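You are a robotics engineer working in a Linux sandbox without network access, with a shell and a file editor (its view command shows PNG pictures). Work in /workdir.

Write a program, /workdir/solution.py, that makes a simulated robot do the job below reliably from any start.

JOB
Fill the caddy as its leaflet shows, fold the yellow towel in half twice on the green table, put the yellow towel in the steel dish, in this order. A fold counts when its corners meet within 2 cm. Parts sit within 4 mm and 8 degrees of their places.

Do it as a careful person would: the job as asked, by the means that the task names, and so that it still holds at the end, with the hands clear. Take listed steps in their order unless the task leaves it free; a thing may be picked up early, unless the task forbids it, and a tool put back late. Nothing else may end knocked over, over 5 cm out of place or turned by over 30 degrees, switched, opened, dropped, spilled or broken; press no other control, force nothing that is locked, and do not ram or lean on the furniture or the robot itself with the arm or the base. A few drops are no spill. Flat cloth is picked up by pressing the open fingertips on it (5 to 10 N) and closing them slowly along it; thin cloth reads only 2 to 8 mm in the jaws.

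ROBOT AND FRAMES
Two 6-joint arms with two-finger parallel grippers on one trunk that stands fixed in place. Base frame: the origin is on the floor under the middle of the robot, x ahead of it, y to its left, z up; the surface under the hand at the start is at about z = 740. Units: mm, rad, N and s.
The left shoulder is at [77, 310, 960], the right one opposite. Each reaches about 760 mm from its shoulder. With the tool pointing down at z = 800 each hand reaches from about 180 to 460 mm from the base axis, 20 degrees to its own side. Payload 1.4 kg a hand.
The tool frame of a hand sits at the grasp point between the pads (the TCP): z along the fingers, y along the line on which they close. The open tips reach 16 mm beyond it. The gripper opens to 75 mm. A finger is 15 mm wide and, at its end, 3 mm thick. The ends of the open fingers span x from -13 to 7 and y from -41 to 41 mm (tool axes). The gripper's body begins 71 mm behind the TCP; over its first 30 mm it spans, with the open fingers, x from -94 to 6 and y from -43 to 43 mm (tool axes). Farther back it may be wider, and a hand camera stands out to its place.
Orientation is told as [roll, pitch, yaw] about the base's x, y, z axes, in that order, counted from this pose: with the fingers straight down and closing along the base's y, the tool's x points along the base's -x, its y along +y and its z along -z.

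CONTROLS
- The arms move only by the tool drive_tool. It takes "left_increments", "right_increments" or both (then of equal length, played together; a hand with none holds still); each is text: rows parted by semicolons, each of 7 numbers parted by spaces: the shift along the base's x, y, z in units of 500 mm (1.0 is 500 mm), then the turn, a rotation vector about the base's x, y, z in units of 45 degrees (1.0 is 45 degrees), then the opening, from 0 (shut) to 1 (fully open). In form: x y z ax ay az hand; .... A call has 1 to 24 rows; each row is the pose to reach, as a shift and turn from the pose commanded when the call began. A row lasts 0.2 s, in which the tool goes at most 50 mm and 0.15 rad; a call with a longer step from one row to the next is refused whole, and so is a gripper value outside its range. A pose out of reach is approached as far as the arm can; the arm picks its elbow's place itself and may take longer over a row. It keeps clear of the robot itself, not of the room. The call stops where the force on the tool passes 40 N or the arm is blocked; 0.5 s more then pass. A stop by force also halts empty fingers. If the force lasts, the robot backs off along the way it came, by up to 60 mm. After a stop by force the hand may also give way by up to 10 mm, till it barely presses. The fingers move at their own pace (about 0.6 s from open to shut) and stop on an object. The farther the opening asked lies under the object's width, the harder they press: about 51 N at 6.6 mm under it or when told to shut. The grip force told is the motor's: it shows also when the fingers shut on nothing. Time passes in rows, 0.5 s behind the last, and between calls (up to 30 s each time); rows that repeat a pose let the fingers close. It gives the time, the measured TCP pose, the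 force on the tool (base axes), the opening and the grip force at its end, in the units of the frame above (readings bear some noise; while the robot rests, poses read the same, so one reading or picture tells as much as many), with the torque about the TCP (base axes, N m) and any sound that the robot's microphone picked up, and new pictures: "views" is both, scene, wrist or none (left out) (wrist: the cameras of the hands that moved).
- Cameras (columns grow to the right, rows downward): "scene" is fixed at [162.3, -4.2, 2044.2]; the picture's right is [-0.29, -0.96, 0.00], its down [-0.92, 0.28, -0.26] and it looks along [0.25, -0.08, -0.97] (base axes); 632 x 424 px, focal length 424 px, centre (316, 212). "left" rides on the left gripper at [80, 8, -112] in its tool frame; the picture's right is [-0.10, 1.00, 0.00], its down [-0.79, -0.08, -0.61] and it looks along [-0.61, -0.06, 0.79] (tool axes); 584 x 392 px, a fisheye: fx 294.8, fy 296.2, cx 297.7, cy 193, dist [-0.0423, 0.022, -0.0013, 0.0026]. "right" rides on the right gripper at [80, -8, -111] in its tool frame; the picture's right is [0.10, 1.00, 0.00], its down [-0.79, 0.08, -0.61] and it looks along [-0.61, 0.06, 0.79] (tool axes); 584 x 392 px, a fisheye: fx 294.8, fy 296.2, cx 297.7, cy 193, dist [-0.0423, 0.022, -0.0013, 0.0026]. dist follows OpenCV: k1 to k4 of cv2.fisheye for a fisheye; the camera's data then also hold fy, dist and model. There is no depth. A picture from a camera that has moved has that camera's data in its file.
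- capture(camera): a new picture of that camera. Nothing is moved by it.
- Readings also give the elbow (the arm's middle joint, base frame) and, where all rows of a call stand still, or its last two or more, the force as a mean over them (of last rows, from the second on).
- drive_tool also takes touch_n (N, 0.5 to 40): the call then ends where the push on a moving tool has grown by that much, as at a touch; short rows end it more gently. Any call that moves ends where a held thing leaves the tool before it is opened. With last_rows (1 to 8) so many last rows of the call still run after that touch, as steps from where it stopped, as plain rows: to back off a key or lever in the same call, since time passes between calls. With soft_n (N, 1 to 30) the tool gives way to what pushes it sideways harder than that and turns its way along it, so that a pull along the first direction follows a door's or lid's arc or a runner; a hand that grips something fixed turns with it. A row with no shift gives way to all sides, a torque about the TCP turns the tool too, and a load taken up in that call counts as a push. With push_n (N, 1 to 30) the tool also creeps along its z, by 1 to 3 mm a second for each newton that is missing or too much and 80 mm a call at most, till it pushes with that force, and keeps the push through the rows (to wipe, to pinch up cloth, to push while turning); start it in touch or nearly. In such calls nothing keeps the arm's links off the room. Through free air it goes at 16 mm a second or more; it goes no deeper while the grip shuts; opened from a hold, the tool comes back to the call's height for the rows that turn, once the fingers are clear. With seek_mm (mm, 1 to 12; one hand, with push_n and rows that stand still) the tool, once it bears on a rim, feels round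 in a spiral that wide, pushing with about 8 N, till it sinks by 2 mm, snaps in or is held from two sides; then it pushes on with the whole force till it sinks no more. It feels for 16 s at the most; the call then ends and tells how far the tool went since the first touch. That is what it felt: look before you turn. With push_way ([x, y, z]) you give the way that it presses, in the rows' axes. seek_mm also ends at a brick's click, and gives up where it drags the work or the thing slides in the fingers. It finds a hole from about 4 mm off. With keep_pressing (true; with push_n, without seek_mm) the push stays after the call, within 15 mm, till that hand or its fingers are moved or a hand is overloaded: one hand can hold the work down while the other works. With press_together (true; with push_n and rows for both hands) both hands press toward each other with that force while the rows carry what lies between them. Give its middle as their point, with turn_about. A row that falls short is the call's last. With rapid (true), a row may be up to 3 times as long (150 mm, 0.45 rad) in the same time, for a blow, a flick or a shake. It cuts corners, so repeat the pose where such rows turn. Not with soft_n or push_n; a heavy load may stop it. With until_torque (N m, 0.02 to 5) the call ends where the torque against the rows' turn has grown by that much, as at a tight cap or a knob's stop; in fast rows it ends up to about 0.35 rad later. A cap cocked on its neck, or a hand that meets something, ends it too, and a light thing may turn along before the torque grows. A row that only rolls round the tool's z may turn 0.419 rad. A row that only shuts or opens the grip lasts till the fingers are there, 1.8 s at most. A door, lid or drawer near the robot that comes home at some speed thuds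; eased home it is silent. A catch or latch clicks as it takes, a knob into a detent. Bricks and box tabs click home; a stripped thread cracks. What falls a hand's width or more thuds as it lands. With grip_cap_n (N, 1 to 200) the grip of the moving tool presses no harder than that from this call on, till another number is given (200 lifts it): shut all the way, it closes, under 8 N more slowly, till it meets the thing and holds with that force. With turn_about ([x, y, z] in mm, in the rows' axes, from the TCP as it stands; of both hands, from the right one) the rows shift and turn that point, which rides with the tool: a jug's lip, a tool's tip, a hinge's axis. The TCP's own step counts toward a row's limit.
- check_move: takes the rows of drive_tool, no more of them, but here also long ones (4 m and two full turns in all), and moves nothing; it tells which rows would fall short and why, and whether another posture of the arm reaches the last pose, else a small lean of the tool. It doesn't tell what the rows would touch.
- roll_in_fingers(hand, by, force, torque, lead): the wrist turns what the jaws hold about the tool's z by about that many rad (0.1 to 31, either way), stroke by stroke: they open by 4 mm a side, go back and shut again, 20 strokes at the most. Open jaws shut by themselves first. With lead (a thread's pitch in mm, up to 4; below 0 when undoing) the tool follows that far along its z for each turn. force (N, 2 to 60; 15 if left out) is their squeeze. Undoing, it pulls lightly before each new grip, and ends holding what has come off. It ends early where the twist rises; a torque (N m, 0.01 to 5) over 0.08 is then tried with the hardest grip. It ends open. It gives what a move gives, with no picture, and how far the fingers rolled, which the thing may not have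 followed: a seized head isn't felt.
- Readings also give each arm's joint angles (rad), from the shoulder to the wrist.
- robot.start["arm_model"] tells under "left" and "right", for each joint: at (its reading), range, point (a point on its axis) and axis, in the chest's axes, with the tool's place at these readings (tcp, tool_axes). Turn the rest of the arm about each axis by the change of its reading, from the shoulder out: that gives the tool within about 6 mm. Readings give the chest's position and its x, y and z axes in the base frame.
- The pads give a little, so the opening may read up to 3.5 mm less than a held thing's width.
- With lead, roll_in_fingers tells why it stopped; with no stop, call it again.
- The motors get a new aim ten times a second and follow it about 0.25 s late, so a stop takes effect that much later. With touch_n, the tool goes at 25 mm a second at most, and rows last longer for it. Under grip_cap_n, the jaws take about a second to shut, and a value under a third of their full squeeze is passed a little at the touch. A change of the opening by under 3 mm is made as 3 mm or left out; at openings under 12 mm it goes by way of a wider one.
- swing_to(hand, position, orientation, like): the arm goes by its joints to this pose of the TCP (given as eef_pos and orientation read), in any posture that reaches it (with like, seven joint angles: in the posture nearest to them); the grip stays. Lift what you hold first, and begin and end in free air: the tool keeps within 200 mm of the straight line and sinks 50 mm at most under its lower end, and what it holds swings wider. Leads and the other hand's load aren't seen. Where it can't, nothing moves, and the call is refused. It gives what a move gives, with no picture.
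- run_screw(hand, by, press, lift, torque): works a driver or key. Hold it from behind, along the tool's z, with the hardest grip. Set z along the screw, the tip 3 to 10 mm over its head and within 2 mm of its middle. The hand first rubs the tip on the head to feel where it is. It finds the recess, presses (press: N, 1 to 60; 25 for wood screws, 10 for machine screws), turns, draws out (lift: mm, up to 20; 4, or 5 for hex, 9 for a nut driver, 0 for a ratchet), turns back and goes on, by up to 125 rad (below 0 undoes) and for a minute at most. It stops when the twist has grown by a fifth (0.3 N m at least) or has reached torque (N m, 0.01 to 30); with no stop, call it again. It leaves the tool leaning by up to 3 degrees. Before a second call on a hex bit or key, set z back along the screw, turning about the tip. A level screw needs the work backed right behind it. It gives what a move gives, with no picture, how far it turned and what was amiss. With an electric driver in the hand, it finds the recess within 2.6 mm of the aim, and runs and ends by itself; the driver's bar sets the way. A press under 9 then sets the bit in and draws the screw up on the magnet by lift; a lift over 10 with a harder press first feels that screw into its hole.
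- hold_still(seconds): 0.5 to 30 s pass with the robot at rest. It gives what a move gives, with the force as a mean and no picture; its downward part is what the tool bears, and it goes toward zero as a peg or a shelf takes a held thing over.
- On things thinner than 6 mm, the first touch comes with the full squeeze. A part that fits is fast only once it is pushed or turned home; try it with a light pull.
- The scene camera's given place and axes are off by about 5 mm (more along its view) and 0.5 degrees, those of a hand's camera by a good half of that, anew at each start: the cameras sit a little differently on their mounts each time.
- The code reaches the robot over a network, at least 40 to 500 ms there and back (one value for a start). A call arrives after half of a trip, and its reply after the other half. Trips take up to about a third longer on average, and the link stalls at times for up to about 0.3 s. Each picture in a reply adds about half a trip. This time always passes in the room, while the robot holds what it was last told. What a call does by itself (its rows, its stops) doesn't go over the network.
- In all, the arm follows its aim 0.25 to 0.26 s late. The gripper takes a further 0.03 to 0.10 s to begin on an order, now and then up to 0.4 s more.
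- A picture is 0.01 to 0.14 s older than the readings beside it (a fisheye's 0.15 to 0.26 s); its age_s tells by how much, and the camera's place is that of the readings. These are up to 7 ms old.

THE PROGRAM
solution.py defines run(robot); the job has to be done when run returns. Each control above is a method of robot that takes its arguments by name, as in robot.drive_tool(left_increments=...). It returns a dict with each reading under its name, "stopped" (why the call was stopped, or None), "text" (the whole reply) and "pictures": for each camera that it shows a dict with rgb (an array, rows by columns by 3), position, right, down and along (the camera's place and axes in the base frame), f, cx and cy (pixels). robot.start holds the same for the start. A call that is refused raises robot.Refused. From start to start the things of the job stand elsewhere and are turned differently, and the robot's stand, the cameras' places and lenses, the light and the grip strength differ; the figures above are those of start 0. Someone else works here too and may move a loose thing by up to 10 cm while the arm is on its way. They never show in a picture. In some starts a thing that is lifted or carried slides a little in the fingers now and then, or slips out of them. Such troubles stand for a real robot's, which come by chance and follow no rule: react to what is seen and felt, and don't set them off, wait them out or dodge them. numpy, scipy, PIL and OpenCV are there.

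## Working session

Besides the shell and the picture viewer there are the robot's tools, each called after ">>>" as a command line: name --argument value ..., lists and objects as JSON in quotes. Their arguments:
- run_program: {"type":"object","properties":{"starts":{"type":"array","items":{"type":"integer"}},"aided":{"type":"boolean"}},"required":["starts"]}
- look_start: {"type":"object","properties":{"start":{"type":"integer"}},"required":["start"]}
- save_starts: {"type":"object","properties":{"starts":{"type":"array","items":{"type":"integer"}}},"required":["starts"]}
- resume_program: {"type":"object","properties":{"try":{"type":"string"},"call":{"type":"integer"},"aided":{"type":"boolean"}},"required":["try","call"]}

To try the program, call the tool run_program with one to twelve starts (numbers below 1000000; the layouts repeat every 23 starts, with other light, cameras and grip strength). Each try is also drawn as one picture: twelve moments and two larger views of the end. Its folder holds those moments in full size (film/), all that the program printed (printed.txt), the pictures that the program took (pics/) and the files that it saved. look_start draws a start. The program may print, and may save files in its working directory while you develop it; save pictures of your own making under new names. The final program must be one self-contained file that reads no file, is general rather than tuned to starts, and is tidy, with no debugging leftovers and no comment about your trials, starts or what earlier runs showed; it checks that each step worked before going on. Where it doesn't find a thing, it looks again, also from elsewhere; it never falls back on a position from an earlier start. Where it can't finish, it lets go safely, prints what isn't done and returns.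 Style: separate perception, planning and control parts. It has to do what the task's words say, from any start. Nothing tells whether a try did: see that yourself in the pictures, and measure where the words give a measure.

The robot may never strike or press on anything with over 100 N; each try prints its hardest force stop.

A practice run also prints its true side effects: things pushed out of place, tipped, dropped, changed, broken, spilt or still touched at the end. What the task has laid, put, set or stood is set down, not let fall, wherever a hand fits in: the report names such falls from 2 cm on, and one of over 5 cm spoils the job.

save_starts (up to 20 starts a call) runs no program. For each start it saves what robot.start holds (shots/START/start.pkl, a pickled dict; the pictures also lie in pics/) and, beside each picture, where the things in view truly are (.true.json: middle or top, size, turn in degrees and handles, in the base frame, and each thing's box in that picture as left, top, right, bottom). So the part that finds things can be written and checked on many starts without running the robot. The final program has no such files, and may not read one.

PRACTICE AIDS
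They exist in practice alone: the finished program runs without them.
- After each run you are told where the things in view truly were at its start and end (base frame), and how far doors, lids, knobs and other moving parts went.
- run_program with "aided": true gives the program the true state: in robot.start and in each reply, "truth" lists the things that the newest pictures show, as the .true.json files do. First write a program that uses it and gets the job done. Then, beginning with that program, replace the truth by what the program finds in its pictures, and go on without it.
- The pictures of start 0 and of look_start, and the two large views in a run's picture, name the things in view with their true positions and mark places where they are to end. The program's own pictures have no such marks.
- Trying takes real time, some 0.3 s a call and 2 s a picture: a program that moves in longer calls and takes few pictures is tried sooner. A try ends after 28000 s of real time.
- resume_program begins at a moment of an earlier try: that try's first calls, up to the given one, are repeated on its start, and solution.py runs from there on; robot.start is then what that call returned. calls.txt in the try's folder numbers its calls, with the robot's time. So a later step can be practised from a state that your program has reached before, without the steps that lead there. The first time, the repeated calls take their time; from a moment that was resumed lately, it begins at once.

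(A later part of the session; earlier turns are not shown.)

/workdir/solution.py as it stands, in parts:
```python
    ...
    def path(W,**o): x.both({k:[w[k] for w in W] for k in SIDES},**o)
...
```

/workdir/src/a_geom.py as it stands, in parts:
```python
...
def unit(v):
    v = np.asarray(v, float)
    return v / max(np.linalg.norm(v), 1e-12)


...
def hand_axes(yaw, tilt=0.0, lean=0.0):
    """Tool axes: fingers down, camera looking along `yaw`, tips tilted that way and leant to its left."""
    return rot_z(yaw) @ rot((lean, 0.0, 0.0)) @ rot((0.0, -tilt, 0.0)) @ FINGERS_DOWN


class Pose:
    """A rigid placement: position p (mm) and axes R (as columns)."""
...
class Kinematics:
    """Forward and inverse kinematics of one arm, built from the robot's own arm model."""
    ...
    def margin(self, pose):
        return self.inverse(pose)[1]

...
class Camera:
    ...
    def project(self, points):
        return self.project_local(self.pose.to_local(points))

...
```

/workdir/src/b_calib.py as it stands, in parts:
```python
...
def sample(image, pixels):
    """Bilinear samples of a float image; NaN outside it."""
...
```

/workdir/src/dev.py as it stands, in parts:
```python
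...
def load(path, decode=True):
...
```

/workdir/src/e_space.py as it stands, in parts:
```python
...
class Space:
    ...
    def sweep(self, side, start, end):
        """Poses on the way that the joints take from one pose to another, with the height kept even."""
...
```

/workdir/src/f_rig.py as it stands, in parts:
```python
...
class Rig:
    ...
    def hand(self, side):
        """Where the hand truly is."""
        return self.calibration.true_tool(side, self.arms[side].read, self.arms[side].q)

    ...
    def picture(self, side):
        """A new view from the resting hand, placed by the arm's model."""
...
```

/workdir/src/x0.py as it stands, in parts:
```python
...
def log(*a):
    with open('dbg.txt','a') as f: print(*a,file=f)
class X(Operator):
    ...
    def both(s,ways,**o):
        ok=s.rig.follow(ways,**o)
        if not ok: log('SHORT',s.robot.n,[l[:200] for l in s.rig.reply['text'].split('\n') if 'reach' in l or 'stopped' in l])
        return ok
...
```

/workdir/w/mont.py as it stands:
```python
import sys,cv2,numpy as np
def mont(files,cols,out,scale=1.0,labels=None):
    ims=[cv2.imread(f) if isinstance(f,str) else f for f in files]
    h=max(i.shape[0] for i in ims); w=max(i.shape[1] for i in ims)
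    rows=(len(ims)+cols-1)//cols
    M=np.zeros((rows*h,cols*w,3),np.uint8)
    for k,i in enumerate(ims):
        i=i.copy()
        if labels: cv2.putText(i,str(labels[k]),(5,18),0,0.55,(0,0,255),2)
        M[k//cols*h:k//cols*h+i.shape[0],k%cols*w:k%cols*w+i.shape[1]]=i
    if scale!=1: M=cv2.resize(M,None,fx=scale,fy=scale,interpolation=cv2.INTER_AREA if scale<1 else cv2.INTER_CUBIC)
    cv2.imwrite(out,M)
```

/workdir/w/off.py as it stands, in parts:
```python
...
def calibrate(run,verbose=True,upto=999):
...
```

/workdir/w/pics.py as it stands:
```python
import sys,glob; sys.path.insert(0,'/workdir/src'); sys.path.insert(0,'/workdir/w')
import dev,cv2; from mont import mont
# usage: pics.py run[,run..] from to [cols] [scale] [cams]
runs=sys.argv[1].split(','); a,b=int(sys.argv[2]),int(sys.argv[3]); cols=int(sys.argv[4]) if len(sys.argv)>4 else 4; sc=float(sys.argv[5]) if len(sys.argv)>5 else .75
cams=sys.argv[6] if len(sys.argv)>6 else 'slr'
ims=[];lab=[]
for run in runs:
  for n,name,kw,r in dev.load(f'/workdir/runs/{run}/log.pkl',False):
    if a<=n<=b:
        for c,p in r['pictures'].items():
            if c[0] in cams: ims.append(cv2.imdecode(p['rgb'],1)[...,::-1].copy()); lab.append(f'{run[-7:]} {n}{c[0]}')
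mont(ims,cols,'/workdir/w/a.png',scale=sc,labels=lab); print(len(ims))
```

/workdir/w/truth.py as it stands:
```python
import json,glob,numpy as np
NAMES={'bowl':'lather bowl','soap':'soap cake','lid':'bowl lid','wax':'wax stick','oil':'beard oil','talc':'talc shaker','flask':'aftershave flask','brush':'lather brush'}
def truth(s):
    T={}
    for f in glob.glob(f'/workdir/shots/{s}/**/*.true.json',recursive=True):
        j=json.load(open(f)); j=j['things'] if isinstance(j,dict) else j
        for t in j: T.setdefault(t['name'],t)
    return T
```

View /workdir/w/a.png

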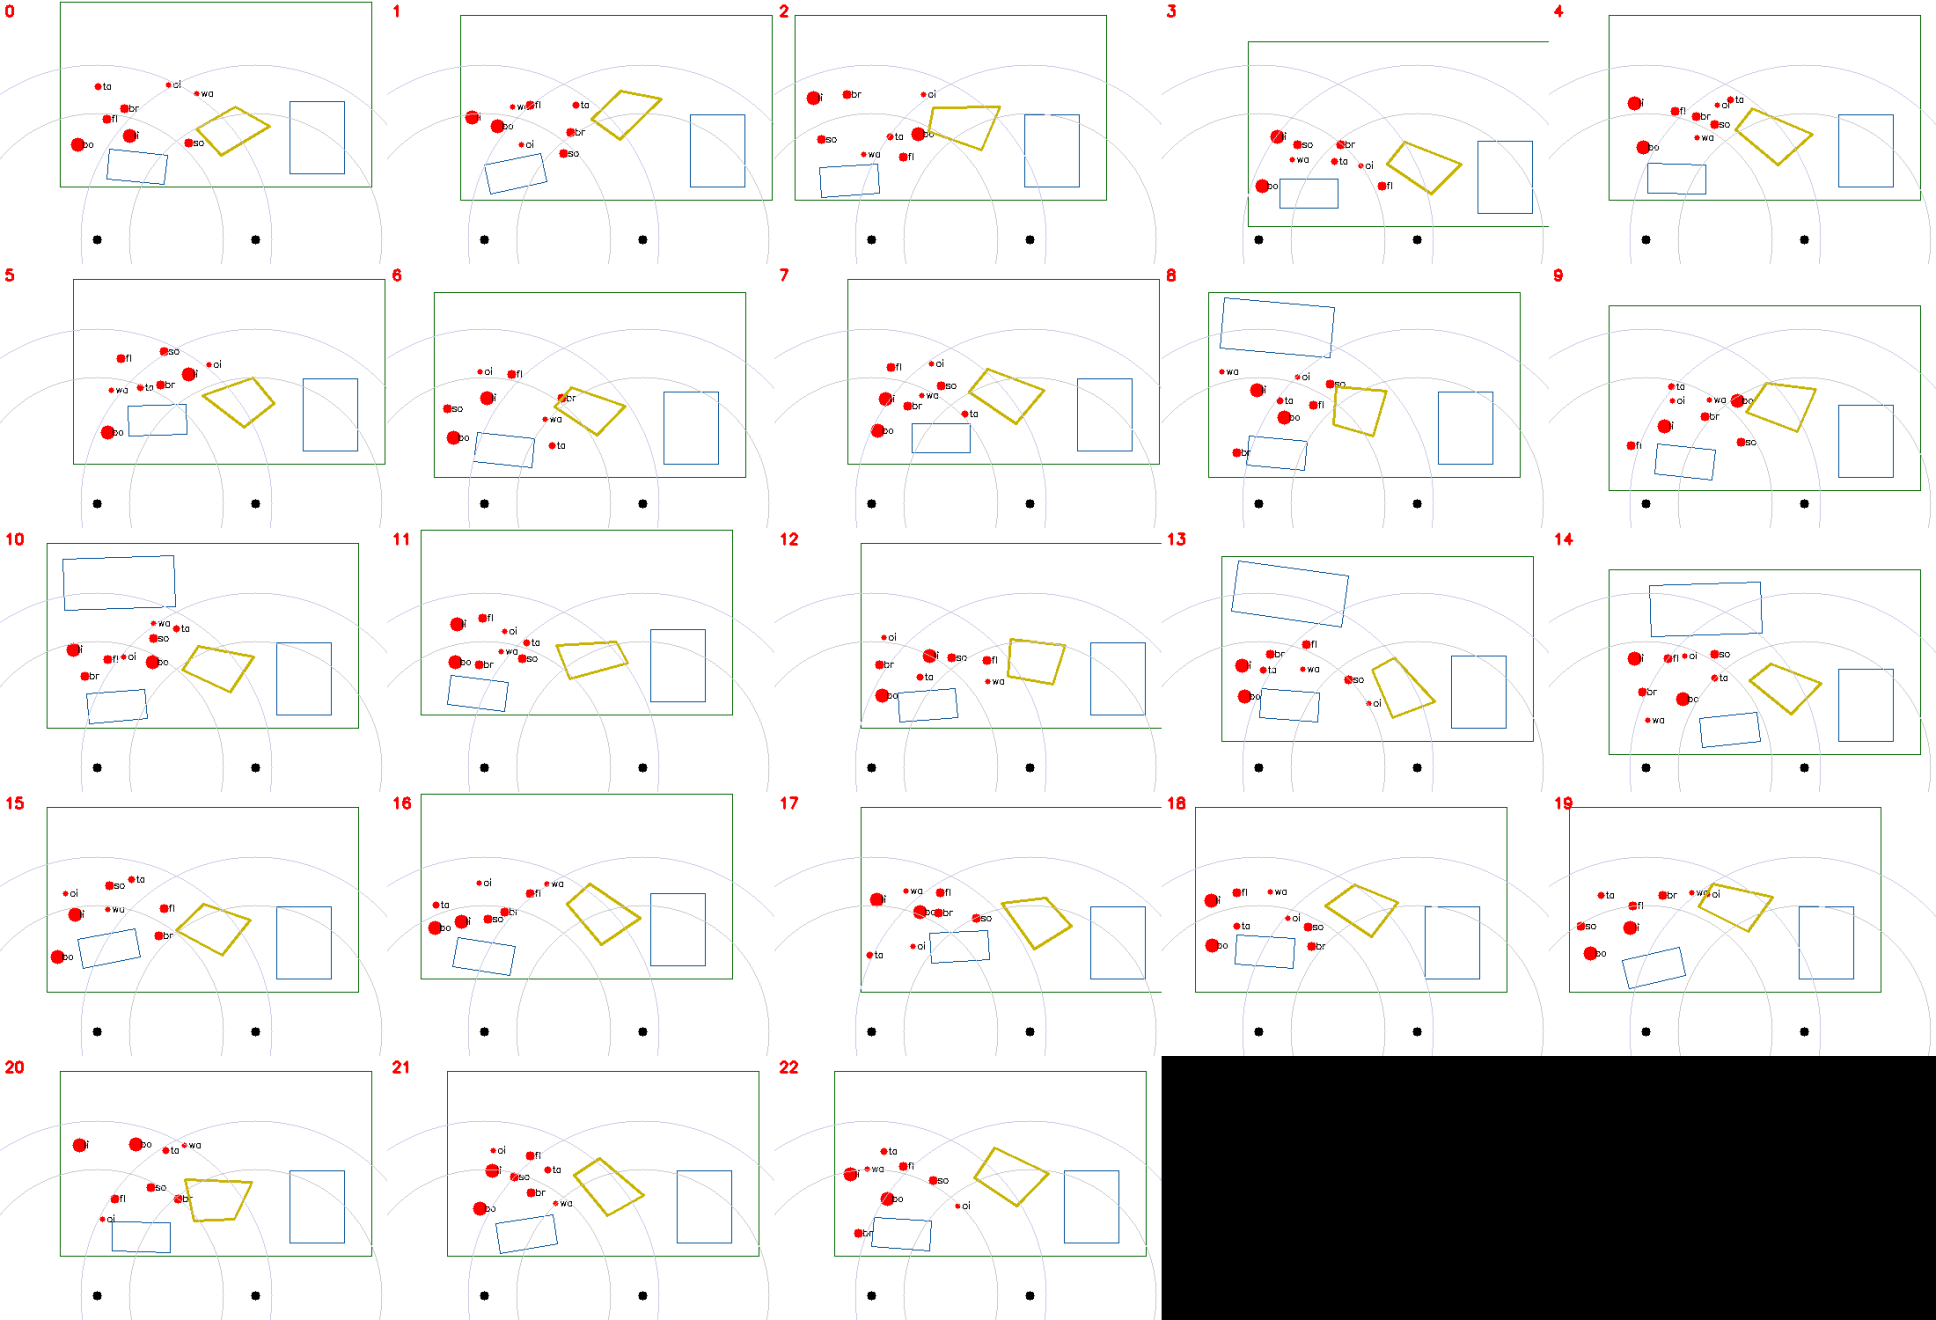

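```bash
cd /workdir
cat > w/p1.py <<'E'
import sys; sys.path.insert(0,'/workdir/w')
from off import *; from truth import NAMES
cal,V,T,L=calibrate('006_start7',False)
pickle.dump((cal,V,T),open('/workdir/w/v006.pkl','wb'))
order=dict(bowl=9,lid=11,soap=13,wax=15,talc=17,brush=19,oil=21,flask=23)
ims=[]
for name,n in order.items():
    t=T[NAMES[name]]; c=np.array(t['centre']); 
    for k in (n+1,):
        v=V[k,'left']; eye=v.camera.pose.p; d=unit(c-eye); r=unit(np.cross(d,UP)); u=np.cross(r,d)
        a,b=np.meshgrid(np.arange(-40,40,.18),np.arange(55,-55,-.18))
        im=sample(v.whole,v.camera.project(c+a[...,None]*r+b[...,None]*u))
        ims.append((np.nan_to_num(im)*1.2).clip(0,255).astype(np.uint8)[...,::-1].copy()); print(name,np.degrees(np.arcsin(-d[2])),np.linalg.norm(c-eye))
mont(ims,4,'/workdir/w/a.png')
E
python w/p1.py
```

```text
bowl 35.280925957120985 185.98113723156007
lid 37.27408897557837 191.17576479183256
soap 36.80123618494431 189.352995624047
wax 33.259425042579124 181.96856356568668
talc 29.969616300166464 175.0091460064179
brush 28.23411243603126 173.96363424484423
oil 31.73948446767655 177.15698574269584
flask 28.500053471483838 172.69192770245752
```

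View /workdir/w/a.png

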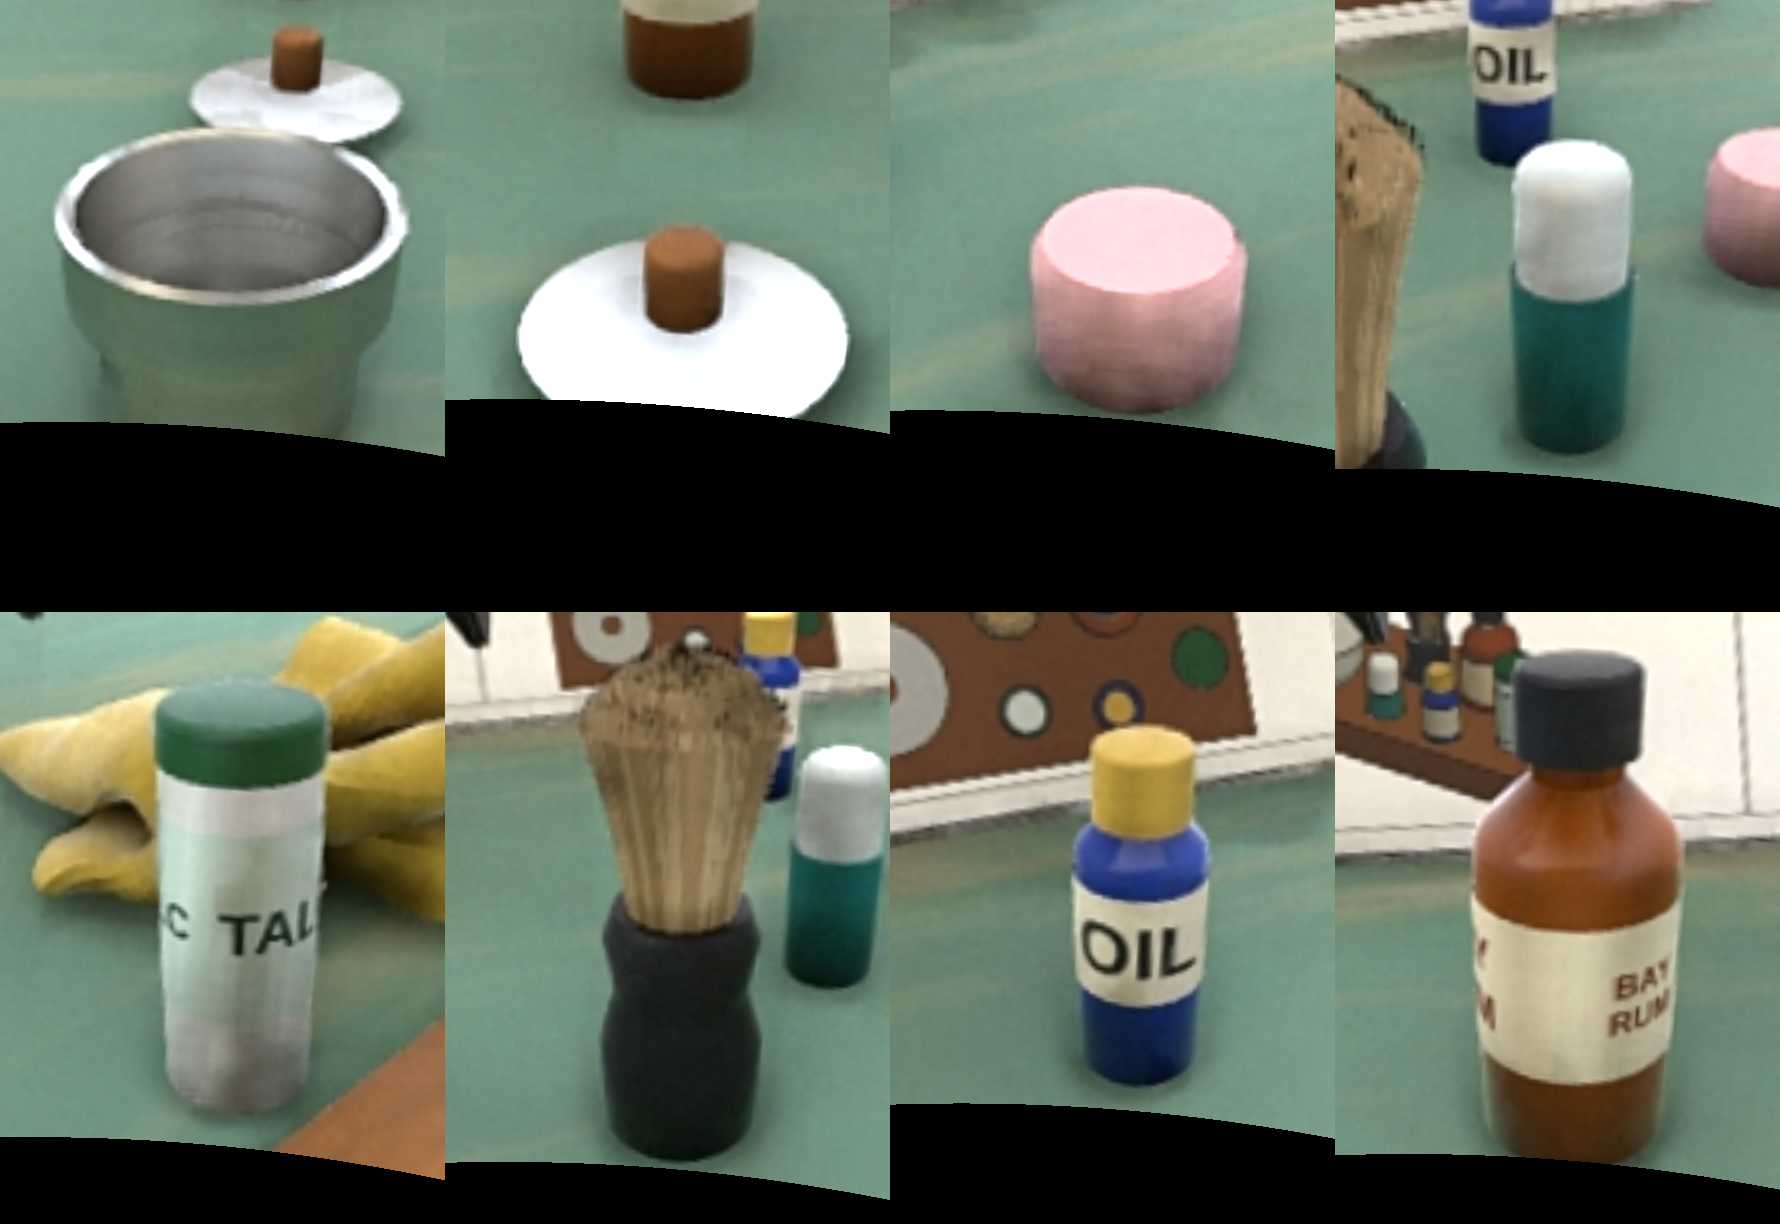

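```bash
cd /workdir; cat > solution.py <<'E'
import sys; sys.path.insert(0,'/workdir/src')
from x0 import *
STATIONS={'left':[(300,230,1000,-0.15,-0.1),(400,130,1000,-0.35,0.15),(450,170,1010,-0.15,0.45),(460,400,1010,0.1,0.35),(400,400,1000,0.2,0.1)],
          'right':[(280,-570,1000,-0.6,0.0),(400,-520,1010,-0.3,0.3),(460,-300,1010,0.0,0.45),(410,-130,1000,0.2,0.2),(280,-100,1000,0.6,0.0)]}
def run(robot):
    x=X(robot); rig=x.rig
    for k in range(5):
        ways={}
        for s in SIDES:
            a,b,c,yaw,t=STATIONS[s][k]; P=Pose((a,b,c),hand_axes(yaw,t)); log(s,k,x.K[s].margin(P))
            ways[s]=x.space.sweep(s,rig.hand(s),P)
        x.both(ways,step=49.5,turn=.148,rest=2)
        for s in SIDES: rig.picture(s)
    print({k:(v.get('centre'),v.get('size'),v.get('yaw')) for k,v in x.T.items() if 'leaf' in k})
E
python - <<'E'
import sys,pickle; sys.path.insert(0,'/workdir/src'); sys.path.insert(0,'/workdir')
from solution import *
st=pickle.load(open('shots/0/start.pkl','rb'))
K={s:Kinematics(st['arm_model'][s],np.array(st['chest position'])) for s in SIDES}
for s in SIDES:
    print([round(K[s].margin(Pose(v[:3],hand_axes(*v[3:]))),2) for v in STATIONS[s]])
print(K['left'].limits)
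E
```

```text
[0.05, 0.16, 0.52, 0.36, 0.14]
[0.02, 0.28, 0.54, 0.21, 0.1]
[[-2.6  3. ]
 [-1.5  2.1]
 [ 0.   3.1]
 [-1.5  1.5]
 [ 0.   3.1]
 [-2.1  2.1]]
```

```bash
cd /workdir; sed -i "s/(300,230,1000,-0.15,-0.1)/(300,230,960,-0.15,-0.05)/; s/(280,-570,1000,-0.6,0.0)/(280,-570,970,-0.6,0.05)/; s/(280,-100,1000,0.6,0.0)/(280,-110,970,0.6,0.05)/" solution.py
```

```text
(no output)
```

>>> run_program --starts '[0,1,2,3,5,8,12,13,14,17,19,20]' --aided true

```text
start 0: the program ran to its end; ended at 17 s after 15 calls; force stops 0; side effects: none; picture: runs/012_start0/film.png
truly, at the start (base frame, mm): wooden caddy middle [334.0, 148.0, 752.0], turned -96.0 degrees; lather bowl middle [417.0, 372.0, 761.0], turned -16.0 degrees; lather brush middle [556.0, 194.0, 785.0], turned 5.0 degrees; wax stick middle [612.0, -77.0, 768.0], turned -128.0 degrees; aftershave flask middle [515.0, 263.0, 785.0], turned 12.0 degrees; talc shaker middle [639.0, 294.0, 777.0], turned -107.0 degrees; beard oil middle [645.0, 29.0, 772.0], turned 129.0 degrees; soap cake middle [424.0, -49.0, 753.0], turned 31.0 degrees; bowl lid middle [453.0, 175.0, 753.0], turned -81.0 degrees; yellow towel middle [457.0, -196.0, 761.0], its own corners [[446.0, -113.0, 746.0], [368.0, -255.0, 748.0], [489.0, -355.0, 743.0], [538.0, -161.0, 743.0]], 32% lying open; green table top [610.0, -150.0, 740.0], turned -90.0 degrees; steel dish top [445.0, -535.0, 744.0], turned -90.0 degrees
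truly, at the end (base frame, mm): wooden caddy middle [334.0, 148.0, 752.0], turned -96.0 degrees; lather bowl middle [417.0, 372.0, 761.0], turned -16.0 degrees; lather brush middle [556.0, 194.0, 785.0], turned 5.0 degrees; wax stick middle [612.0, -77.0, 768.0], turned -128.0 degrees; aftershave flask middle [515.0, 263.0, 785.0], turned 12.0 degrees; talc shaker middle [639.0, 294.0, 777.0], turned -107.0 degrees; beard oil middle [645.0, 29.0, 772.0], turned 129.0 degrees; soap cake middle [424.0, -49.0, 753.0], turned 31.0 degrees; bowl lid middle [453.0, 175.0, 753.0], turned -81.0 degrees; yellow towel middle [457.0, -196.0, 761.0], its own corners [[446.0, -113.0, 746.0], [368.0, -255.0, 748.0], [489.0, -355.0, 743.0], [538.0, -161.0, 743.0]], 32% lying open; green table top [610.0, -150.0, 740.0], turned -90.0 degrees; steel dish top [445.0, -535.0, 744.0], turned -90.0 degrees
{'caddy leaflet': ([818.0, 106.0, 873.0], [420.0, 193.0, 265.0], -96.0)}

start 1: the program ran to its end; ended at 15 s after 15 calls; force stops 0; side effects: none; picture: runs/012_start1/film.png
truly, at the start (base frame, mm): wooden caddy middle [309.0, 180.0, 752.0], turned -78.0 degrees; lather bowl middle [487.0, 249.0, 761.0], turned 110.0 degrees; lather brush middle [465.0, -29.0, 785.0], turned 94.0 degrees; wax stick middle [561.0, 193.0, 768.0], turned 100.0 degrees; aftershave flask middle [567.0, 126.0, 785.0], turned -138.0 degrees; talc shaker middle [569.0, -48.0, 777.0], turned -23.0 degrees; beard oil middle [420.0, 159.0, 772.0], turned 154.0 degrees; soap cake middle [384.0, -2.0, 753.0], turned -22.0 degrees; bowl lid middle [522.0, 345.0, 753.0], turned 145.0 degrees; yellow towel middle [526.0, -230.0, 760.0], its own corners [[513.0, -151.0,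 743.0], [453.0, -301.0, 745.0], [591.0, -372.0, 743.0], [607.0, -180.0, 743.0]], 30% lying open; green table top [560.0, -200.0, 740.0], turned -90.0 degrees; steel dish top [395.0, -585.0, 744.0], turned -90.0 degrees; steel dish middle [395.0, -585.0, 755.0], turned -90.0 degrees; label feeder middle [441.0, 780.0, 777.0], turned -90.0 degrees
truly, at the end (base frame, mm): wooden caddy middle [309.0, 180.0, 752.0], turned -78.0 degrees; lather bowl middle [487.0, 249.0, 761.0], turned 110.0 degrees; lather brush middle [465.0, -29.0, 785.0], turned 94.0 degrees; wax stick middle [561.0, 193.0, 768.0], turned 100.0 degrees; aftershave flask middle [567.0, 126.0, 785.0], turned -138.0 degrees; talc shaker middle [569.0, -48.0, 777.0], turned -23.0 degrees; beard oil middle [420.0, 159.0, 772.0], turned 154.0 degrees; soap cake middle [384.0, -2.0, 753.0], turned -22.0 degrees; bowl lid middle [522.0, 345.0, 753.0], turned 145.0 degrees; yellow towel middle [526.0, -230.0, 760.0], its own corners [[513.0, -151.0, 743.0], [453.0, -301.0, 745.0], [591.0, -372.0, 743.0], [607.0, -180.0, 743.0]], 30% lying open; green table top [560.0, -200.0, 740.0], turned -90.0 degrees; steel dish top [395.0, -585.0, 744.0], turned -90.0 degrees; label feeder middle [441.0, 780.0, 777.0], turned -90.0 degrees
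{'caddy leaflet': ([772.0, 82.0, 873.0], [420.0, 193.0, 265.0], -99.0)}

start 2: the program ran to its end; ended at 17 s after 15 calls; force stops 0; side effects: none; picture: runs/012_start2/film.png
truly, at the start (base frame, mm): wooden caddy middle [283.0, 381.0, 752.0], turned -86.0 degrees; lather bowl middle [460.0, 121.0, 761.0], turned 58.0 degrees; lather brush middle [609.0, 392.0, 785.0], turned 142.0 degrees; wax stick middle [381.0, 330.0, 768.0], turned -40.0 degrees; aftershave flask middle [372.0, 179.0, 785.0], turned 4.0 degrees; talc shaker middle [450.0, 227.0, 777.0], turned -47.0 degrees; beard oil middle [610.0, 101.0, 772.0], turned -171.0 degrees; soap cake middle [438.0, 490.0, 753.0], turned 62.0 degrees; bowl lid middle [594.0, 517.0, 753.0], turned -39.0 degrees; yellow towel middle [476.0, -36.0, 758.0], its own corners [[421.0, 38.0, 748.0], [397.0, -118.0, 749.0], [562.0, -187.0, 743.0], [539.0, 10.0, 743.0]], 36% lying open; green table top [560.0, 0.0, 740.0], turned -90.0 degrees; steel dish top [395.0, -385.0, 744.0], turned -90.0 degrees; steel dish middle [395.0, -385.0, 755.0], turned -90.0 degrees
truly, at the end (base frame, mm): wooden caddy middle [283.0, 381.0, 752.0], turned -86.0 degrees; lather bowl middle [460.0, 121.0, 761.0], turned 58.0 degrees; lather brush middle [609.0, 392.0, 785.0], turned 142.0 degrees; wax stick middle [381.0, 330.0, 768.0], turned -40.0 degrees; aftershave flask middle [372.0, 179.0, 785.0], turned 4.0 degrees; talc shaker middle [450.0, 227.0, 777.0], turned -47.0 degrees; beard oil middle [610.0, 101.0, 772.0], turned -171.0 degrees; soap cake middle [438.0, 490.0, 753.0], turned 62.0 degrees; bowl lid middle [594.0, 517.0, 753.0], turned -39.0 degrees; yellow towel middle [476.0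, -36.0, 758.0], its own corners [[421.0, 38.0, 748.0], [397.0, -118.0, 749.0], [562.0, -187.0, 743.0], [539.0, 10.0, 743.0]], 36% lying open; green table top [560.0, 0.0, 740.0], turned -90.0 degrees; steel dish top [395.0, -385.0, 744.0], turned -90.0 degrees; steel dish middle [395.0, -385.0, 755.0], turned -90.0 degrees; caddy leaflet middle [775.0, 277.0, 873.0], turned -93.0 degrees
{'caddy leaflet': ([775.0, 277.0, 873.0], [420.0, 193.0, 265.0], -93.0)}

start 3: the program ran to its end; ended at 19 s after 15 calls; force stops 0; side effects: none; picture: runs/012_start3/film.png
truly, at the start (base frame, mm): wooden caddy middle [233.0, 109.0, 752.0], turned -90.0 degrees; lather bowl middle [262.0, 285.0, 761.0], turned -96.0 degrees; lather brush middle [420.0, -13.0, 785.0], turned -178.0 degrees; wax stick middle [363.0, 171.0, 768.0], turned -72.0 degrees; aftershave flask middle [261.0, -168.0, 785.0], turned -63.0 degrees; talc shaker middle [354.0, 11.0, 777.0], turned 35.0 degrees; beard oil middle [338.0, -89.0, 772.0], turned -40.0 degrees; soap cake middle [419.0, 153.0, 753.0], turned -83.0 degrees; bowl lid middle [449.0, 227.0, 753.0], turned -175.0 degrees; yellow towel middle [326.0, -301.0, 760.0], its own corners [[341.0, -243.0, 743.0], [231.0, -354.0, 749.0], [346.0, -468.0, 743.0], [418.0, -269.0, 743.0]], 34% lying open; green table top [460.0, -250.0, 740.0], turned -90.0 degrees; steel dish top [295.0, -635.0, 744.0], turned -90.0 degrees; label feeder middle [341.0, 730.0, 777.0], turned -90.0 degrees
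truly, at the end (base frame, mm): wooden caddy middle [233.0, 109.0, 752.0], turned -90.0 degrees; lather bowl middle [262.0, 285.0, 761.0], turned -96.0 degrees; lather brush middle [420.0, -13.0, 785.0], turned -178.0 degrees; wax stick middle [363.0, 171.0, 768.0], turned -72.0 degrees; aftershave flask middle [261.0, -168.0, 785.0], turned -63.0 degrees; talc shaker middle [354.0, 11.0, 777.0], turned 35.0 degrees; beard oil middle [338.0, -89.0, 772.0], turned -40.0 degrees; soap cake middle [419.0, 153.0, 753.0], turned -83.0 degrees; bowl lid middle [449.0, 227.0, 753.0], turned -175.0 degrees; yellow towel middle [326.0, -301.0, 760.0], its own corners [[341.0, -243.0, 743.0], [231.0, -354.0, 749.0], [346.0, -468.0, 743.0], [418.0, -269.0, 743.0]], 34% lying open; green table top [460.0, -250.0, 740.0], turned -90.0 degrees; steel dish top [295.0, -635.0, 744.0], turned -90.0 degrees; label feeder middle [341.0, 730.0, 777.0], turned -90.0 degrees
{'caddy leaflet': ([690.0, 87.0, 873.0], [420.0, 193.0, 265.0], -89.0)}

start 5: the program ran to its end; ended at 15 s after 15 calls; force stops 0; side effects: none; picture: runs/012_start5/film.png
truly, at the start (base frame, mm): wooden caddy middle [375.0, 71.0, 752.0], turned -88.0 degrees; lather bowl middle [329.0, 259.0, 761.0], turned -68.0 degrees; lather brush middle [510.0, 57.0, 785.0], turned -52.0 degrees; wax stick middle [490.0, 246.0, 768.0], turned -128.0 degrees; aftershave flask middle [607.0, 209.0, 785.0], turned 103.0 degrees; talc shaker middle [497.0, 134.0, 777.0], turned -48.0 degrees; beard oil middle [585.0, -126.0, 772.0], turned 150.0 degrees; soap cake middle [636.0, 46.0, 753.0], turned -65.0 degrees; bowl lid middle [548.0, -47.0, 753.0], turned 24.0 degrees; yellow towel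 middle [443.0, -212.0, 761.0], its own corners [[462.0, -148.0, 743.0], [347.0, -257.0, 752.0], [440.0, -371.0, 743.0], [538.0, -183.0, 743.0]], 33% lying open; green table top [560.0, -200.0, 740.0], turned -90.0 degrees; steel dish top [395.0, -585.0, 744.0], turned -90.0 degrees; label feeder middle [441.0, 780.0, 777.0], turned -90.0 degrees; steel dish middle [395.0, -585.0, 755.0], turned -90.0 degrees
truly, at the end (base frame, mm): wooden caddy middle [375.0, 71.0, 752.0], turned -88.0 degrees; lather bowl middle [329.0, 259.0, 761.0], turned -68.0 degrees; lather brush middle [510.0, 57.0, 785.0], turned -52.0 degrees; wax stick middle [490.0, 246.0, 768.0], turned -128.0 degrees; aftershave flask middle [607.0, 209.0, 785.0], turned 103.0 degrees; talc shaker middle [497.0, 134.0, 777.0], turned -48.0 degrees; beard oil middle [585.0, -126.0, 772.0], turned 150.0 degrees; soap cake middle [636.0, 46.0, 753.0], turned -65.0 degrees; bowl lid middle [548.0, -47.0, 753.0], turned 24.0 degrees; yellow towel middle [443.0, -212.0, 761.0], its own corners [[462.0, -148.0, 743.0], [347.0, -257.0, 752.0], [440.0, -371.0, 743.0], [538.0, -183.0, 743.0]], 33% lying open; green table top [560.0, -200.0, 740.0], turned -90.0 degrees; steel dish top [395.0, -585.0, 744.0], turned -90.0 degrees; label feeder middle [441.0, 780.0, 777.0], turned -90.0 degrees
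{'caddy leaflet': ([778.0, 64.0, 873.0], [420.0, 193.0, 265.0], -89.0)}

start 8: the program ran to its end; ended at 15 s after 15 calls; force stops 0; side effects: none; picture: runs/012_start8/film.png
truly, at the start (base frame, mm): wooden caddy middle [250.0, 231.0, 752.0], turned -95.0 degrees; lather bowl middle [385.0, 203.0, 761.0], turned -94.0 degrees; lather brush middle [252.0, 383.0, 785.0], turned -72.0 degrees; wax stick middle [560.0, 437.0, 768.0], turned -12.0 degrees; aftershave flask middle [431.0, 91.0, 785.0], turned -108.0 degrees; talc shaker middle [447.0, 218.0, 777.0], turned -97.0 degrees; beard oil middle [537.0, 151.0, 772.0], turned -37.0 degrees; soap cake middle [513.0, 28.0, 753.0], turned 155.0 degrees; bowl lid middle [487.0, 306.0, 753.0], turned 87.0 degrees; yellow towel middle [402.0, -67.0, 758.0], its own corners [[403.0, 20.0, 743.0], [307.0, -121.0, 749.0], [417.0, -231.0, 743.0], [489.0, -41.0, 743.0]], 35% lying open; green table top [510.0, -100.0, 740.0], turned -90.0 degrees; steel dish top [345.0, -485.0, 744.0], turned -90.0 degrees
truly, at the end (base frame, mm): wooden caddy middle [250.0, 231.0, 752.0], turned -95.0 degrees; lather bowl middle [385.0, 203.0, 761.0], turned -94.0 degrees; lather brush middle [252.0, 383.0, 785.0], turned -72.0 degrees; wax stick middle [560.0, 437.0, 768.0], turned -12.0 degrees; aftershave flask middle [431.0, 91.0, 785.0], turned -108.0 degrees; talc shaker middle [447.0, 218.0, 777.0], turned -97.0 degrees; beard oil middle [537.0, 151.0, 772.0], turned -37.0 degrees; soap cake middle [513.0, 28.0, 753.0], turned 155.0 degrees; bowl lid middle [487.0, 306.0, 753.0], turned 87.0 degrees; yellow towel middle [402.0, -67.0, 758.0], its own corners [[403.0, 20.0, 743.0],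 [307.0, -121.0, 749.0], [417.0, -231.0, 743.0], [489.0, -41.0, 743.0]], 35% lying open; green table top [510.0, -100.0, 740.0], turned -90.0 degrees; steel dish top [345.0, -485.0, 744.0], turned -90.0 degrees; caddy leaflet middle [725.0, 228.0, 873.0], turned -95.0 degrees; steel dish middle [345.0, -485.0, 755.0], turned -90.0 degrees
{'caddy leaflet': ([725.0, 228.0, 873.0], [420.0, 193.0, 265.0], -95.0)}

start 12: the program ran to its end; ended at 22 s after 15 calls; force stops 0; side effects: none; picture: runs/012_start12/film.png
truly, at the start (base frame, mm): wooden caddy middle [295.0, 86.0, 752.0], turned -86.0 degrees; lather bowl middle [332.0, 258.0, 761.0], turned -32.0 degrees; lather brush middle [448.0, 267.0, 785.0], turned 114.0 degrees; wax stick middle [386.0, -142.0, 768.0], turned -139.0 degrees; aftershave flask middle [465.0, -139.0, 785.0], turned -73.0 degrees; talc shaker middle [403.0, 114.0, 777.0], turned -60.0 degrees; beard oil middle [553.0, 252.0, 772.0], turned -27.0 degrees; soap cake middle [475.0, -6.0, 753.0], turned 91.0 degrees; bowl lid middle [482.0, 78.0, 753.0], turned 173.0 degrees; yellow towel middle [452.0, -309.0, 758.0], its own corners [[456.0, -243.0, 743.0], [369.0, -373.0, 747.0], [488.0, -469.0, 743.0], [540.0, -273.0, 743.0]], 33% lying open; green table top [560.0, -250.0, 740.0], turned -90.0 degrees; steel dish top [395.0, -635.0, 744.0], turned -90.0 degrees; label feeder middle [441.0, 730.0, 777.0], turned -90.0 degrees
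truly, at the end (base frame, mm): wooden caddy middle [295.0, 86.0, 752.0], turned -86.0 degrees; lather bowl middle [332.0, 258.0, 761.0], turned -32.0 degrees; lather brush middle [448.0, 267.0, 785.0], turned 114.0 degrees; wax stick middle [386.0, -142.0, 768.0], turned -139.0 degrees; aftershave flask middle [465.0, -139.0, 785.0], turned -73.0 degrees; talc shaker middle [403.0, 114.0, 777.0], turned -60.0 degrees; beard oil middle [553.0, 252.0, 772.0], turned -27.0 degrees; soap cake middle [475.0, -6.0, 753.0], turned 91.0 degrees; bowl lid middle [482.0, 78.0, 753.0], turned 173.0 degrees; yellow towel middle [452.0, -309.0, 758.0], its own corners [[456.0, -243.0, 743.0], [369.0, -373.0, 747.0], [488.0, -469.0, 743.0], [540.0, -273.0, 743.0]], 33% lying open; green table top [560.0, -250.0, 740.0], turned -90.0 degrees; steel dish top [395.0, -635.0, 744.0], turned -90.0 degrees; label feeder middle [441.0, 730.0, 777.0], turned -90.0 degrees
{'caddy leaflet': ([760.0, 103.0, 873.0], [420.0, 193.0, 265.0], -89.0)}

start 13: the program ran to its end; ended at 20 s after 15 calls; force stops 0; side effects: none; picture: runs/012_start13/film.png
truly, at the start (base frame, mm): wooden caddy middle [295.0, 181.0, 752.0], turned -94.0 degrees; lather bowl middle [329.0, 352.0, 761.0], turned -151.0 degrees; lather brush middle [489.0, 254.0, 785.0], turned 48.0 degrees; wax stick middle [431.0, 132.0, 768.0], turned 171.0 degrees; aftershave flask middle [526.0, 118.0, 785.0], turned 8.0 degrees; talc shaker middle [429.0, 282.0, 777.0], turned -20.0 degrees; beard oil middle [303.0, -117.0, 772.0], turned 2.0 degrees; soap cake middle [393.0, -43.0, 753.0], turned -17.0 degrees; bowl lid middle [444.0, 361.0, 753.0], turned -124.0 degrees; yellow towel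 middle [359.0, -212.0, 760.0], its own corners [[375.0, -128.0, 743.0], [247.0, -209.0, 765.0], [309.0, -368.0, 743.0], [474.0, -216.0, 743.0]], 35% lying open; green table top [510.0, -150.0, 740.0], turned -90.0 degrees; steel dish top [345.0, -535.0, 744.0], turned -90.0 degrees; label feeder middle [391.0, 830.0, 777.0], turned -90.0 degrees
truly, at the end (base frame, mm): wooden caddy middle [295.0, 181.0, 752.0], turned -94.0 degrees; lather bowl middle [329.0, 352.0, 761.0], turned -151.0 degrees; lather brush middle [489.0, 254.0, 785.0], turned 48.0 degrees; wax stick middle [431.0, 132.0, 768.0], turned 171.0 degrees; aftershave flask middle [526.0, 118.0, 785.0], turned 8.0 degrees; talc shaker middle [429.0, 282.0, 777.0], turned -20.0 degrees; beard oil middle [303.0, -117.0, 772.0], turned 2.0 degrees; soap cake middle [393.0, -43.0, 753.0], turned -17.0 degrees; bowl lid middle [444.0, 361.0, 753.0], turned -124.0 degrees; yellow towel middle [359.0, -212.0, 760.0], its own corners [[375.0, -128.0, 743.0], [247.0, -209.0, 765.0], [309.0, -368.0, 743.0], [474.0, -216.0, 743.0]], 35% lying open; green table top [510.0, -150.0, 740.0], turned -90.0 degrees; steel dish top [345.0, -535.0, 744.0], turned -90.0 degrees; caddy leaflet middle [718.0, 181.0, 873.0], turned -98.0 degrees
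{'caddy leaflet': ([718.0, 181.0, 873.0], [420.0, 193.0, 265.0], -98.0)}

start 14: the program ran to its end; ended at 15 s after 15 calls; force stops 0; side effects: none; picture: runs/012_start14/film.png
truly, at the start (base frame, mm): wooden caddy middle [201.0, -19.0, 752.0], turned 96.0 degrees; lather bowl middle [320.0, 158.0, 761.0], turned 25.0 degrees; lather brush middle [344.0, 312.0, 785.0], turned -39.0 degrees; wax stick middle [240.0, 292.0, 768.0], turned -128.0 degrees; aftershave flask middle [471.0, 215.0, 785.0], turned 92.0 degrees; talc shaker middle [400.0, 38.0, 777.0], turned 2.0 degrees; beard oil middle [481.0, 153.0, 772.0], turned -158.0 degrees; soap cake middle [487.0, 40.0, 753.0], turned 115.0 degrees; bowl lid middle [471.0, 341.0, 753.0], turned -55.0 degrees; yellow towel middle [356.0, -201.0, 762.0], its own corners [[370.0, -135.0, 743.0], [262.0, -251.0, 749.0], [379.0, -366.0, 743.0], [443.0, -157.0, 743.0]], 31% lying open; green table top [460.0, -150.0, 740.0], turned -90.0 degrees; steel dish top [295.0, -535.0, 744.0], turned -90.0 degrees; caddy leaflet middle [658.0, 73.0, 873.0], turned -88.0 degrees
truly, at the end (base frame, mm): wooden caddy middle [201.0, -19.0, 752.0], turned 96.0 degrees; lather bowl middle [320.0, 158.0, 761.0], turned 25.0 degrees; lather brush middle [344.0, 312.0, 785.0], turned -39.0 degrees; wax stick middle [240.0, 292.0, 768.0], turned -128.0 degrees; aftershave flask middle [471.0, 215.0, 785.0], turned 92.0 degrees; talc shaker middle [400.0, 38.0, 777.0], turned 2.0 degrees; beard oil middle [481.0, 153.0, 772.0], turned -158.0 degrees; soap cake middle [487.0, 40.0, 753.0], turned 115.0 degrees; bowl lid middle [471.0, 341.0, 753.0], turned -55.0 degrees; yellow towel middle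 [356.0, -201.0, 762.0], its own corners [[370.0, -135.0, 743.0], [262.0, -251.0, 749.0], [379.0, -366.0, 743.0], [443.0, -157.0, 743.0]], 31% lying open; green table top [460.0, -150.0, 740.0], turned -90.0 degrees; steel dish top [295.0, -535.0, 744.0], turned -90.0 degrees; caddy leaflet middle [658.0, 73.0, 873.0], turned -88.0 degrees
{'caddy leaflet': ([658.0, 73.0, 873.0], [420.0, 193.0, 265.0], -88.0)}

start 17: the program ran to its end; ended at 16 s after 15 calls; force stops 0; side effects: none; picture: runs/012_start17/film.png
truly, at the start (base frame, mm): wooden caddy middle [381.0, -35.0, 752.0], turned -87.0 degrees; lather bowl middle [511.0, 116.0, 761.0], turned -164.0 degrees; lather brush middle [507.0, 44.0, 785.0], turned 5.0 degrees; wax stick middle [591.0, 170.0, 768.0], turned 122.0 degrees; aftershave flask middle [585.0, 37.0, 785.0], turned -54.0 degrees; talc shaker middle [350.0, 304.0, 777.0], turned 86.0 degrees; beard oil middle [383.0, 142.0, 772.0], turned 6.0 degrees; soap cake middle [489.0, -97.0, 753.0], turned -133.0 degrees; bowl lid middle [558.0, 279.0, 753.0], turned -129.0 degrees; yellow towel middle [474.0, -293.0, 758.0], its own corners [[482.0, -204.0, 749.0], [371.0, -317.0, 748.0], [458.0, -457.0, 743.0], [583.0, -288.0, 743.0]], 34% lying open; green table top [560.0, -250.0, 740.0], turned -90.0 degrees; steel dish top [395.0, -635.0, 744.0], turned -90.0 degrees; label feeder middle [441.0, 730.0, 777.0], turned -90.0 degrees
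truly, at the end (base frame, mm): wooden caddy middle [381.0, -35.0, 752.0], turned -87.0 degrees; lather bowl middle [511.0, 116.0, 761.0], turned -164.0 degrees; lather brush middle [507.0, 44.0, 785.0], turned 5.0 degrees; wax stick middle [591.0, 170.0, 768.0], turned 122.0 degrees; aftershave flask middle [585.0, 37.0, 785.0], turned -54.0 degrees; talc shaker middle [350.0, 304.0, 777.0], turned 86.0 degrees; beard oil middle [383.0, 142.0, 772.0], turned 6.0 degrees; soap cake middle [489.0, -97.0, 753.0], turned -133.0 degrees; bowl lid middle [558.0, 279.0, 753.0], turned -129.0 degrees; yellow towel middle [474.0, -293.0, 758.0], its own corners [[482.0, -204.0, 749.0], [371.0, -317.0, 748.0], [458.0, -457.0, 743.0], [583.0, -288.0, 743.0]], 34% lying open; green table top [560.0, -250.0, 740.0], turned -90.0 degrees; steel dish top [395.0, -635.0, 744.0], turned -90.0 degrees; label feeder middle [441.0, 730.0, 777.0], turned -90.0 degrees
{'caddy leaflet': ([782.0, 44.0, 873.0], [420.0, 193.0, 265.0], -91.0)}

start 19: the program ran to its end; ended at 18 s after 15 calls; force stops 0; side effects: none; picture: runs/012_start19/film.png
truly, at the start (base frame, mm): wooden caddy middle [300.0, 267.0, 752.0], turned -77.0 degrees; lather bowl middle [355.0, 507.0, 761.0], turned 136.0 degrees; lather brush middle [576.0, 234.0, 785.0], turned -72.0 degrees; wax stick middle [585.0, 124.0, 768.0], turned 155.0 degrees; aftershave flask middle [536.0, 348.0, 785.0], turned 148.0 degrees; talc shaker middle [576.0, 468.0, 777.0], turned -25.0 degrees; beard oil middle [578.0, 66.0, 772.0], turned 171.0 degrees; soap cake middle [460.0, 545.0, 753.0], turned -144.0 degrees; bowl lid middle [451.0, 357.0, 753.0], turned 177.0 degrees; yellow towel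 middle [523.0, -22.0, 758.0], its own corners [[524.0, 49.0, 743.0], [439.0, -87.0, 748.0], [570.0, -183.0, 743.0], [609.0, 15.0, 743.0]], 35% lying open; green table top [560.0, 0.0, 740.0], turned -90.0 degrees; steel dish top [395.0, -385.0, 744.0], turned -90.0 degrees; steel dish middle [395.0, -385.0, 755.0], turned -90.0 degrees
truly, at the end (base frame, mm): wooden caddy middle [300.0, 267.0, 752.0], turned -77.0 degrees; lather bowl middle [355.0, 507.0, 761.0], turned 136.0 degrees; lather brush middle [576.0, 234.0, 785.0], turned -72.0 degrees; wax stick middle [585.0, 124.0, 768.0], turned 155.0 degrees; aftershave flask middle [536.0, 348.0, 785.0], turned 148.0 degrees; talc shaker middle [576.0, 468.0, 777.0], turned -25.0 degrees; beard oil middle [578.0, 66.0, 772.0], turned 171.0 degrees; soap cake middle [460.0, 545.0, 753.0], turned -144.0 degrees; bowl lid middle [451.0, 357.0, 753.0], turned 177.0 degrees; yellow towel middle [523.0, -22.0, 758.0], its own corners [[524.0, 49.0, 743.0], [439.0, -87.0, 748.0], [570.0, -183.0, 743.0], [609.0, 15.0, 743.0]], 35% lying open; green table top [560.0, 0.0, 740.0], turned -90.0 degrees; steel dish top [395.0, -385.0, 744.0], turned -90.0 degrees; steel dish middle [395.0, -385.0, 755.0], turned -90.0 degrees; caddy leaflet middle [747.0, 293.0, 873.0], turned -92.0 degrees
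{'caddy leaflet': ([747.0, 293.0, 873.0], [420.0, 193.0, 265.0], -92.0)}

start 20: the program ran to its end; ended at 15 s after 15 calls; force stops 0; side effects: none; picture: runs/012_start20/film.png
truly, at the start (base frame, mm): wooden caddy middle [281.0, 131.0, 752.0], turned -91.0 degrees; lather bowl middle [632.0, 151.0, 761.0], turned 4.0 degrees; lather brush middle [424.0, -7.0, 785.0], turned -164.0 degrees; wax stick middle [628.0, -31.0, 768.0], turned 149.0 degrees; aftershave flask middle [424.0, 231.0, 785.0], turned -164.0 degrees; talc shaker middle [607.0, 38.0, 777.0], turned -172.0 degrees; beard oil middle [349.0, 280.0, 772.0], turned -171.0 degrees; soap cake middle [468.0, 95.0, 753.0], turned 67.0 degrees; bowl lid middle [627.0, 366.0, 753.0], turned -85.0 degrees; yellow towel middle [418.0, -132.0, 758.0], its own corners [[415.0, -70.0, 743.0], [340.0, -211.0, 749.0], [490.0, -287.0, 743.0], [500.0, -80.0, 743.0]], 35% lying open; green table top [560.0, -150.0, 740.0], turned -90.0 degrees; steel dish top [395.0, -535.0, 744.0], turned -90.0 degrees
truly, at the end (base frame, mm): wooden caddy middle [281.0, 131.0, 752.0], turned -91.0 degrees; lather bowl middle [632.0, 151.0, 761.0], turned 4.0 degrees; lather brush middle [424.0, -7.0, 785.0], turned -164.0 degrees; wax stick middle [628.0, -31.0, 768.0], turned 149.0 degrees; aftershave flask middle [424.0, 231.0, 785.0], turned -164.0 degrees; talc shaker middle [607.0, 38.0, 777.0], turned -172.0 degrees; beard oil middle [349.0, 280.0, 772.0], turned -171.0 degrees; soap cake middle [468.0, 95.0, 753.0], turned 67.0 degrees; bowl lid middle [627.0, 366.0, 753.0], turned -85.0 degrees; yellow towel middle [418.0, -132.0, 758.0], its own corners [[415.0, -70.0, 743.0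], [340.0, -211.0, 749.0], [490.0, -287.0, 743.0], [500.0, -80.0, 743.0]], 35% lying open; green table top [560.0, -150.0, 740.0], turned -90.0 degrees; steel dish top [395.0, -535.0, 744.0], turned -90.0 degrees
{'caddy leaflet': ([783.0, 102.0, 873.0], [420.0, 193.0, 265.0], -90.0)}
```

```bash
cd /workdir; python w/pics.py 012_start20 0 15 4 0.75 lr
```

```text
12
```

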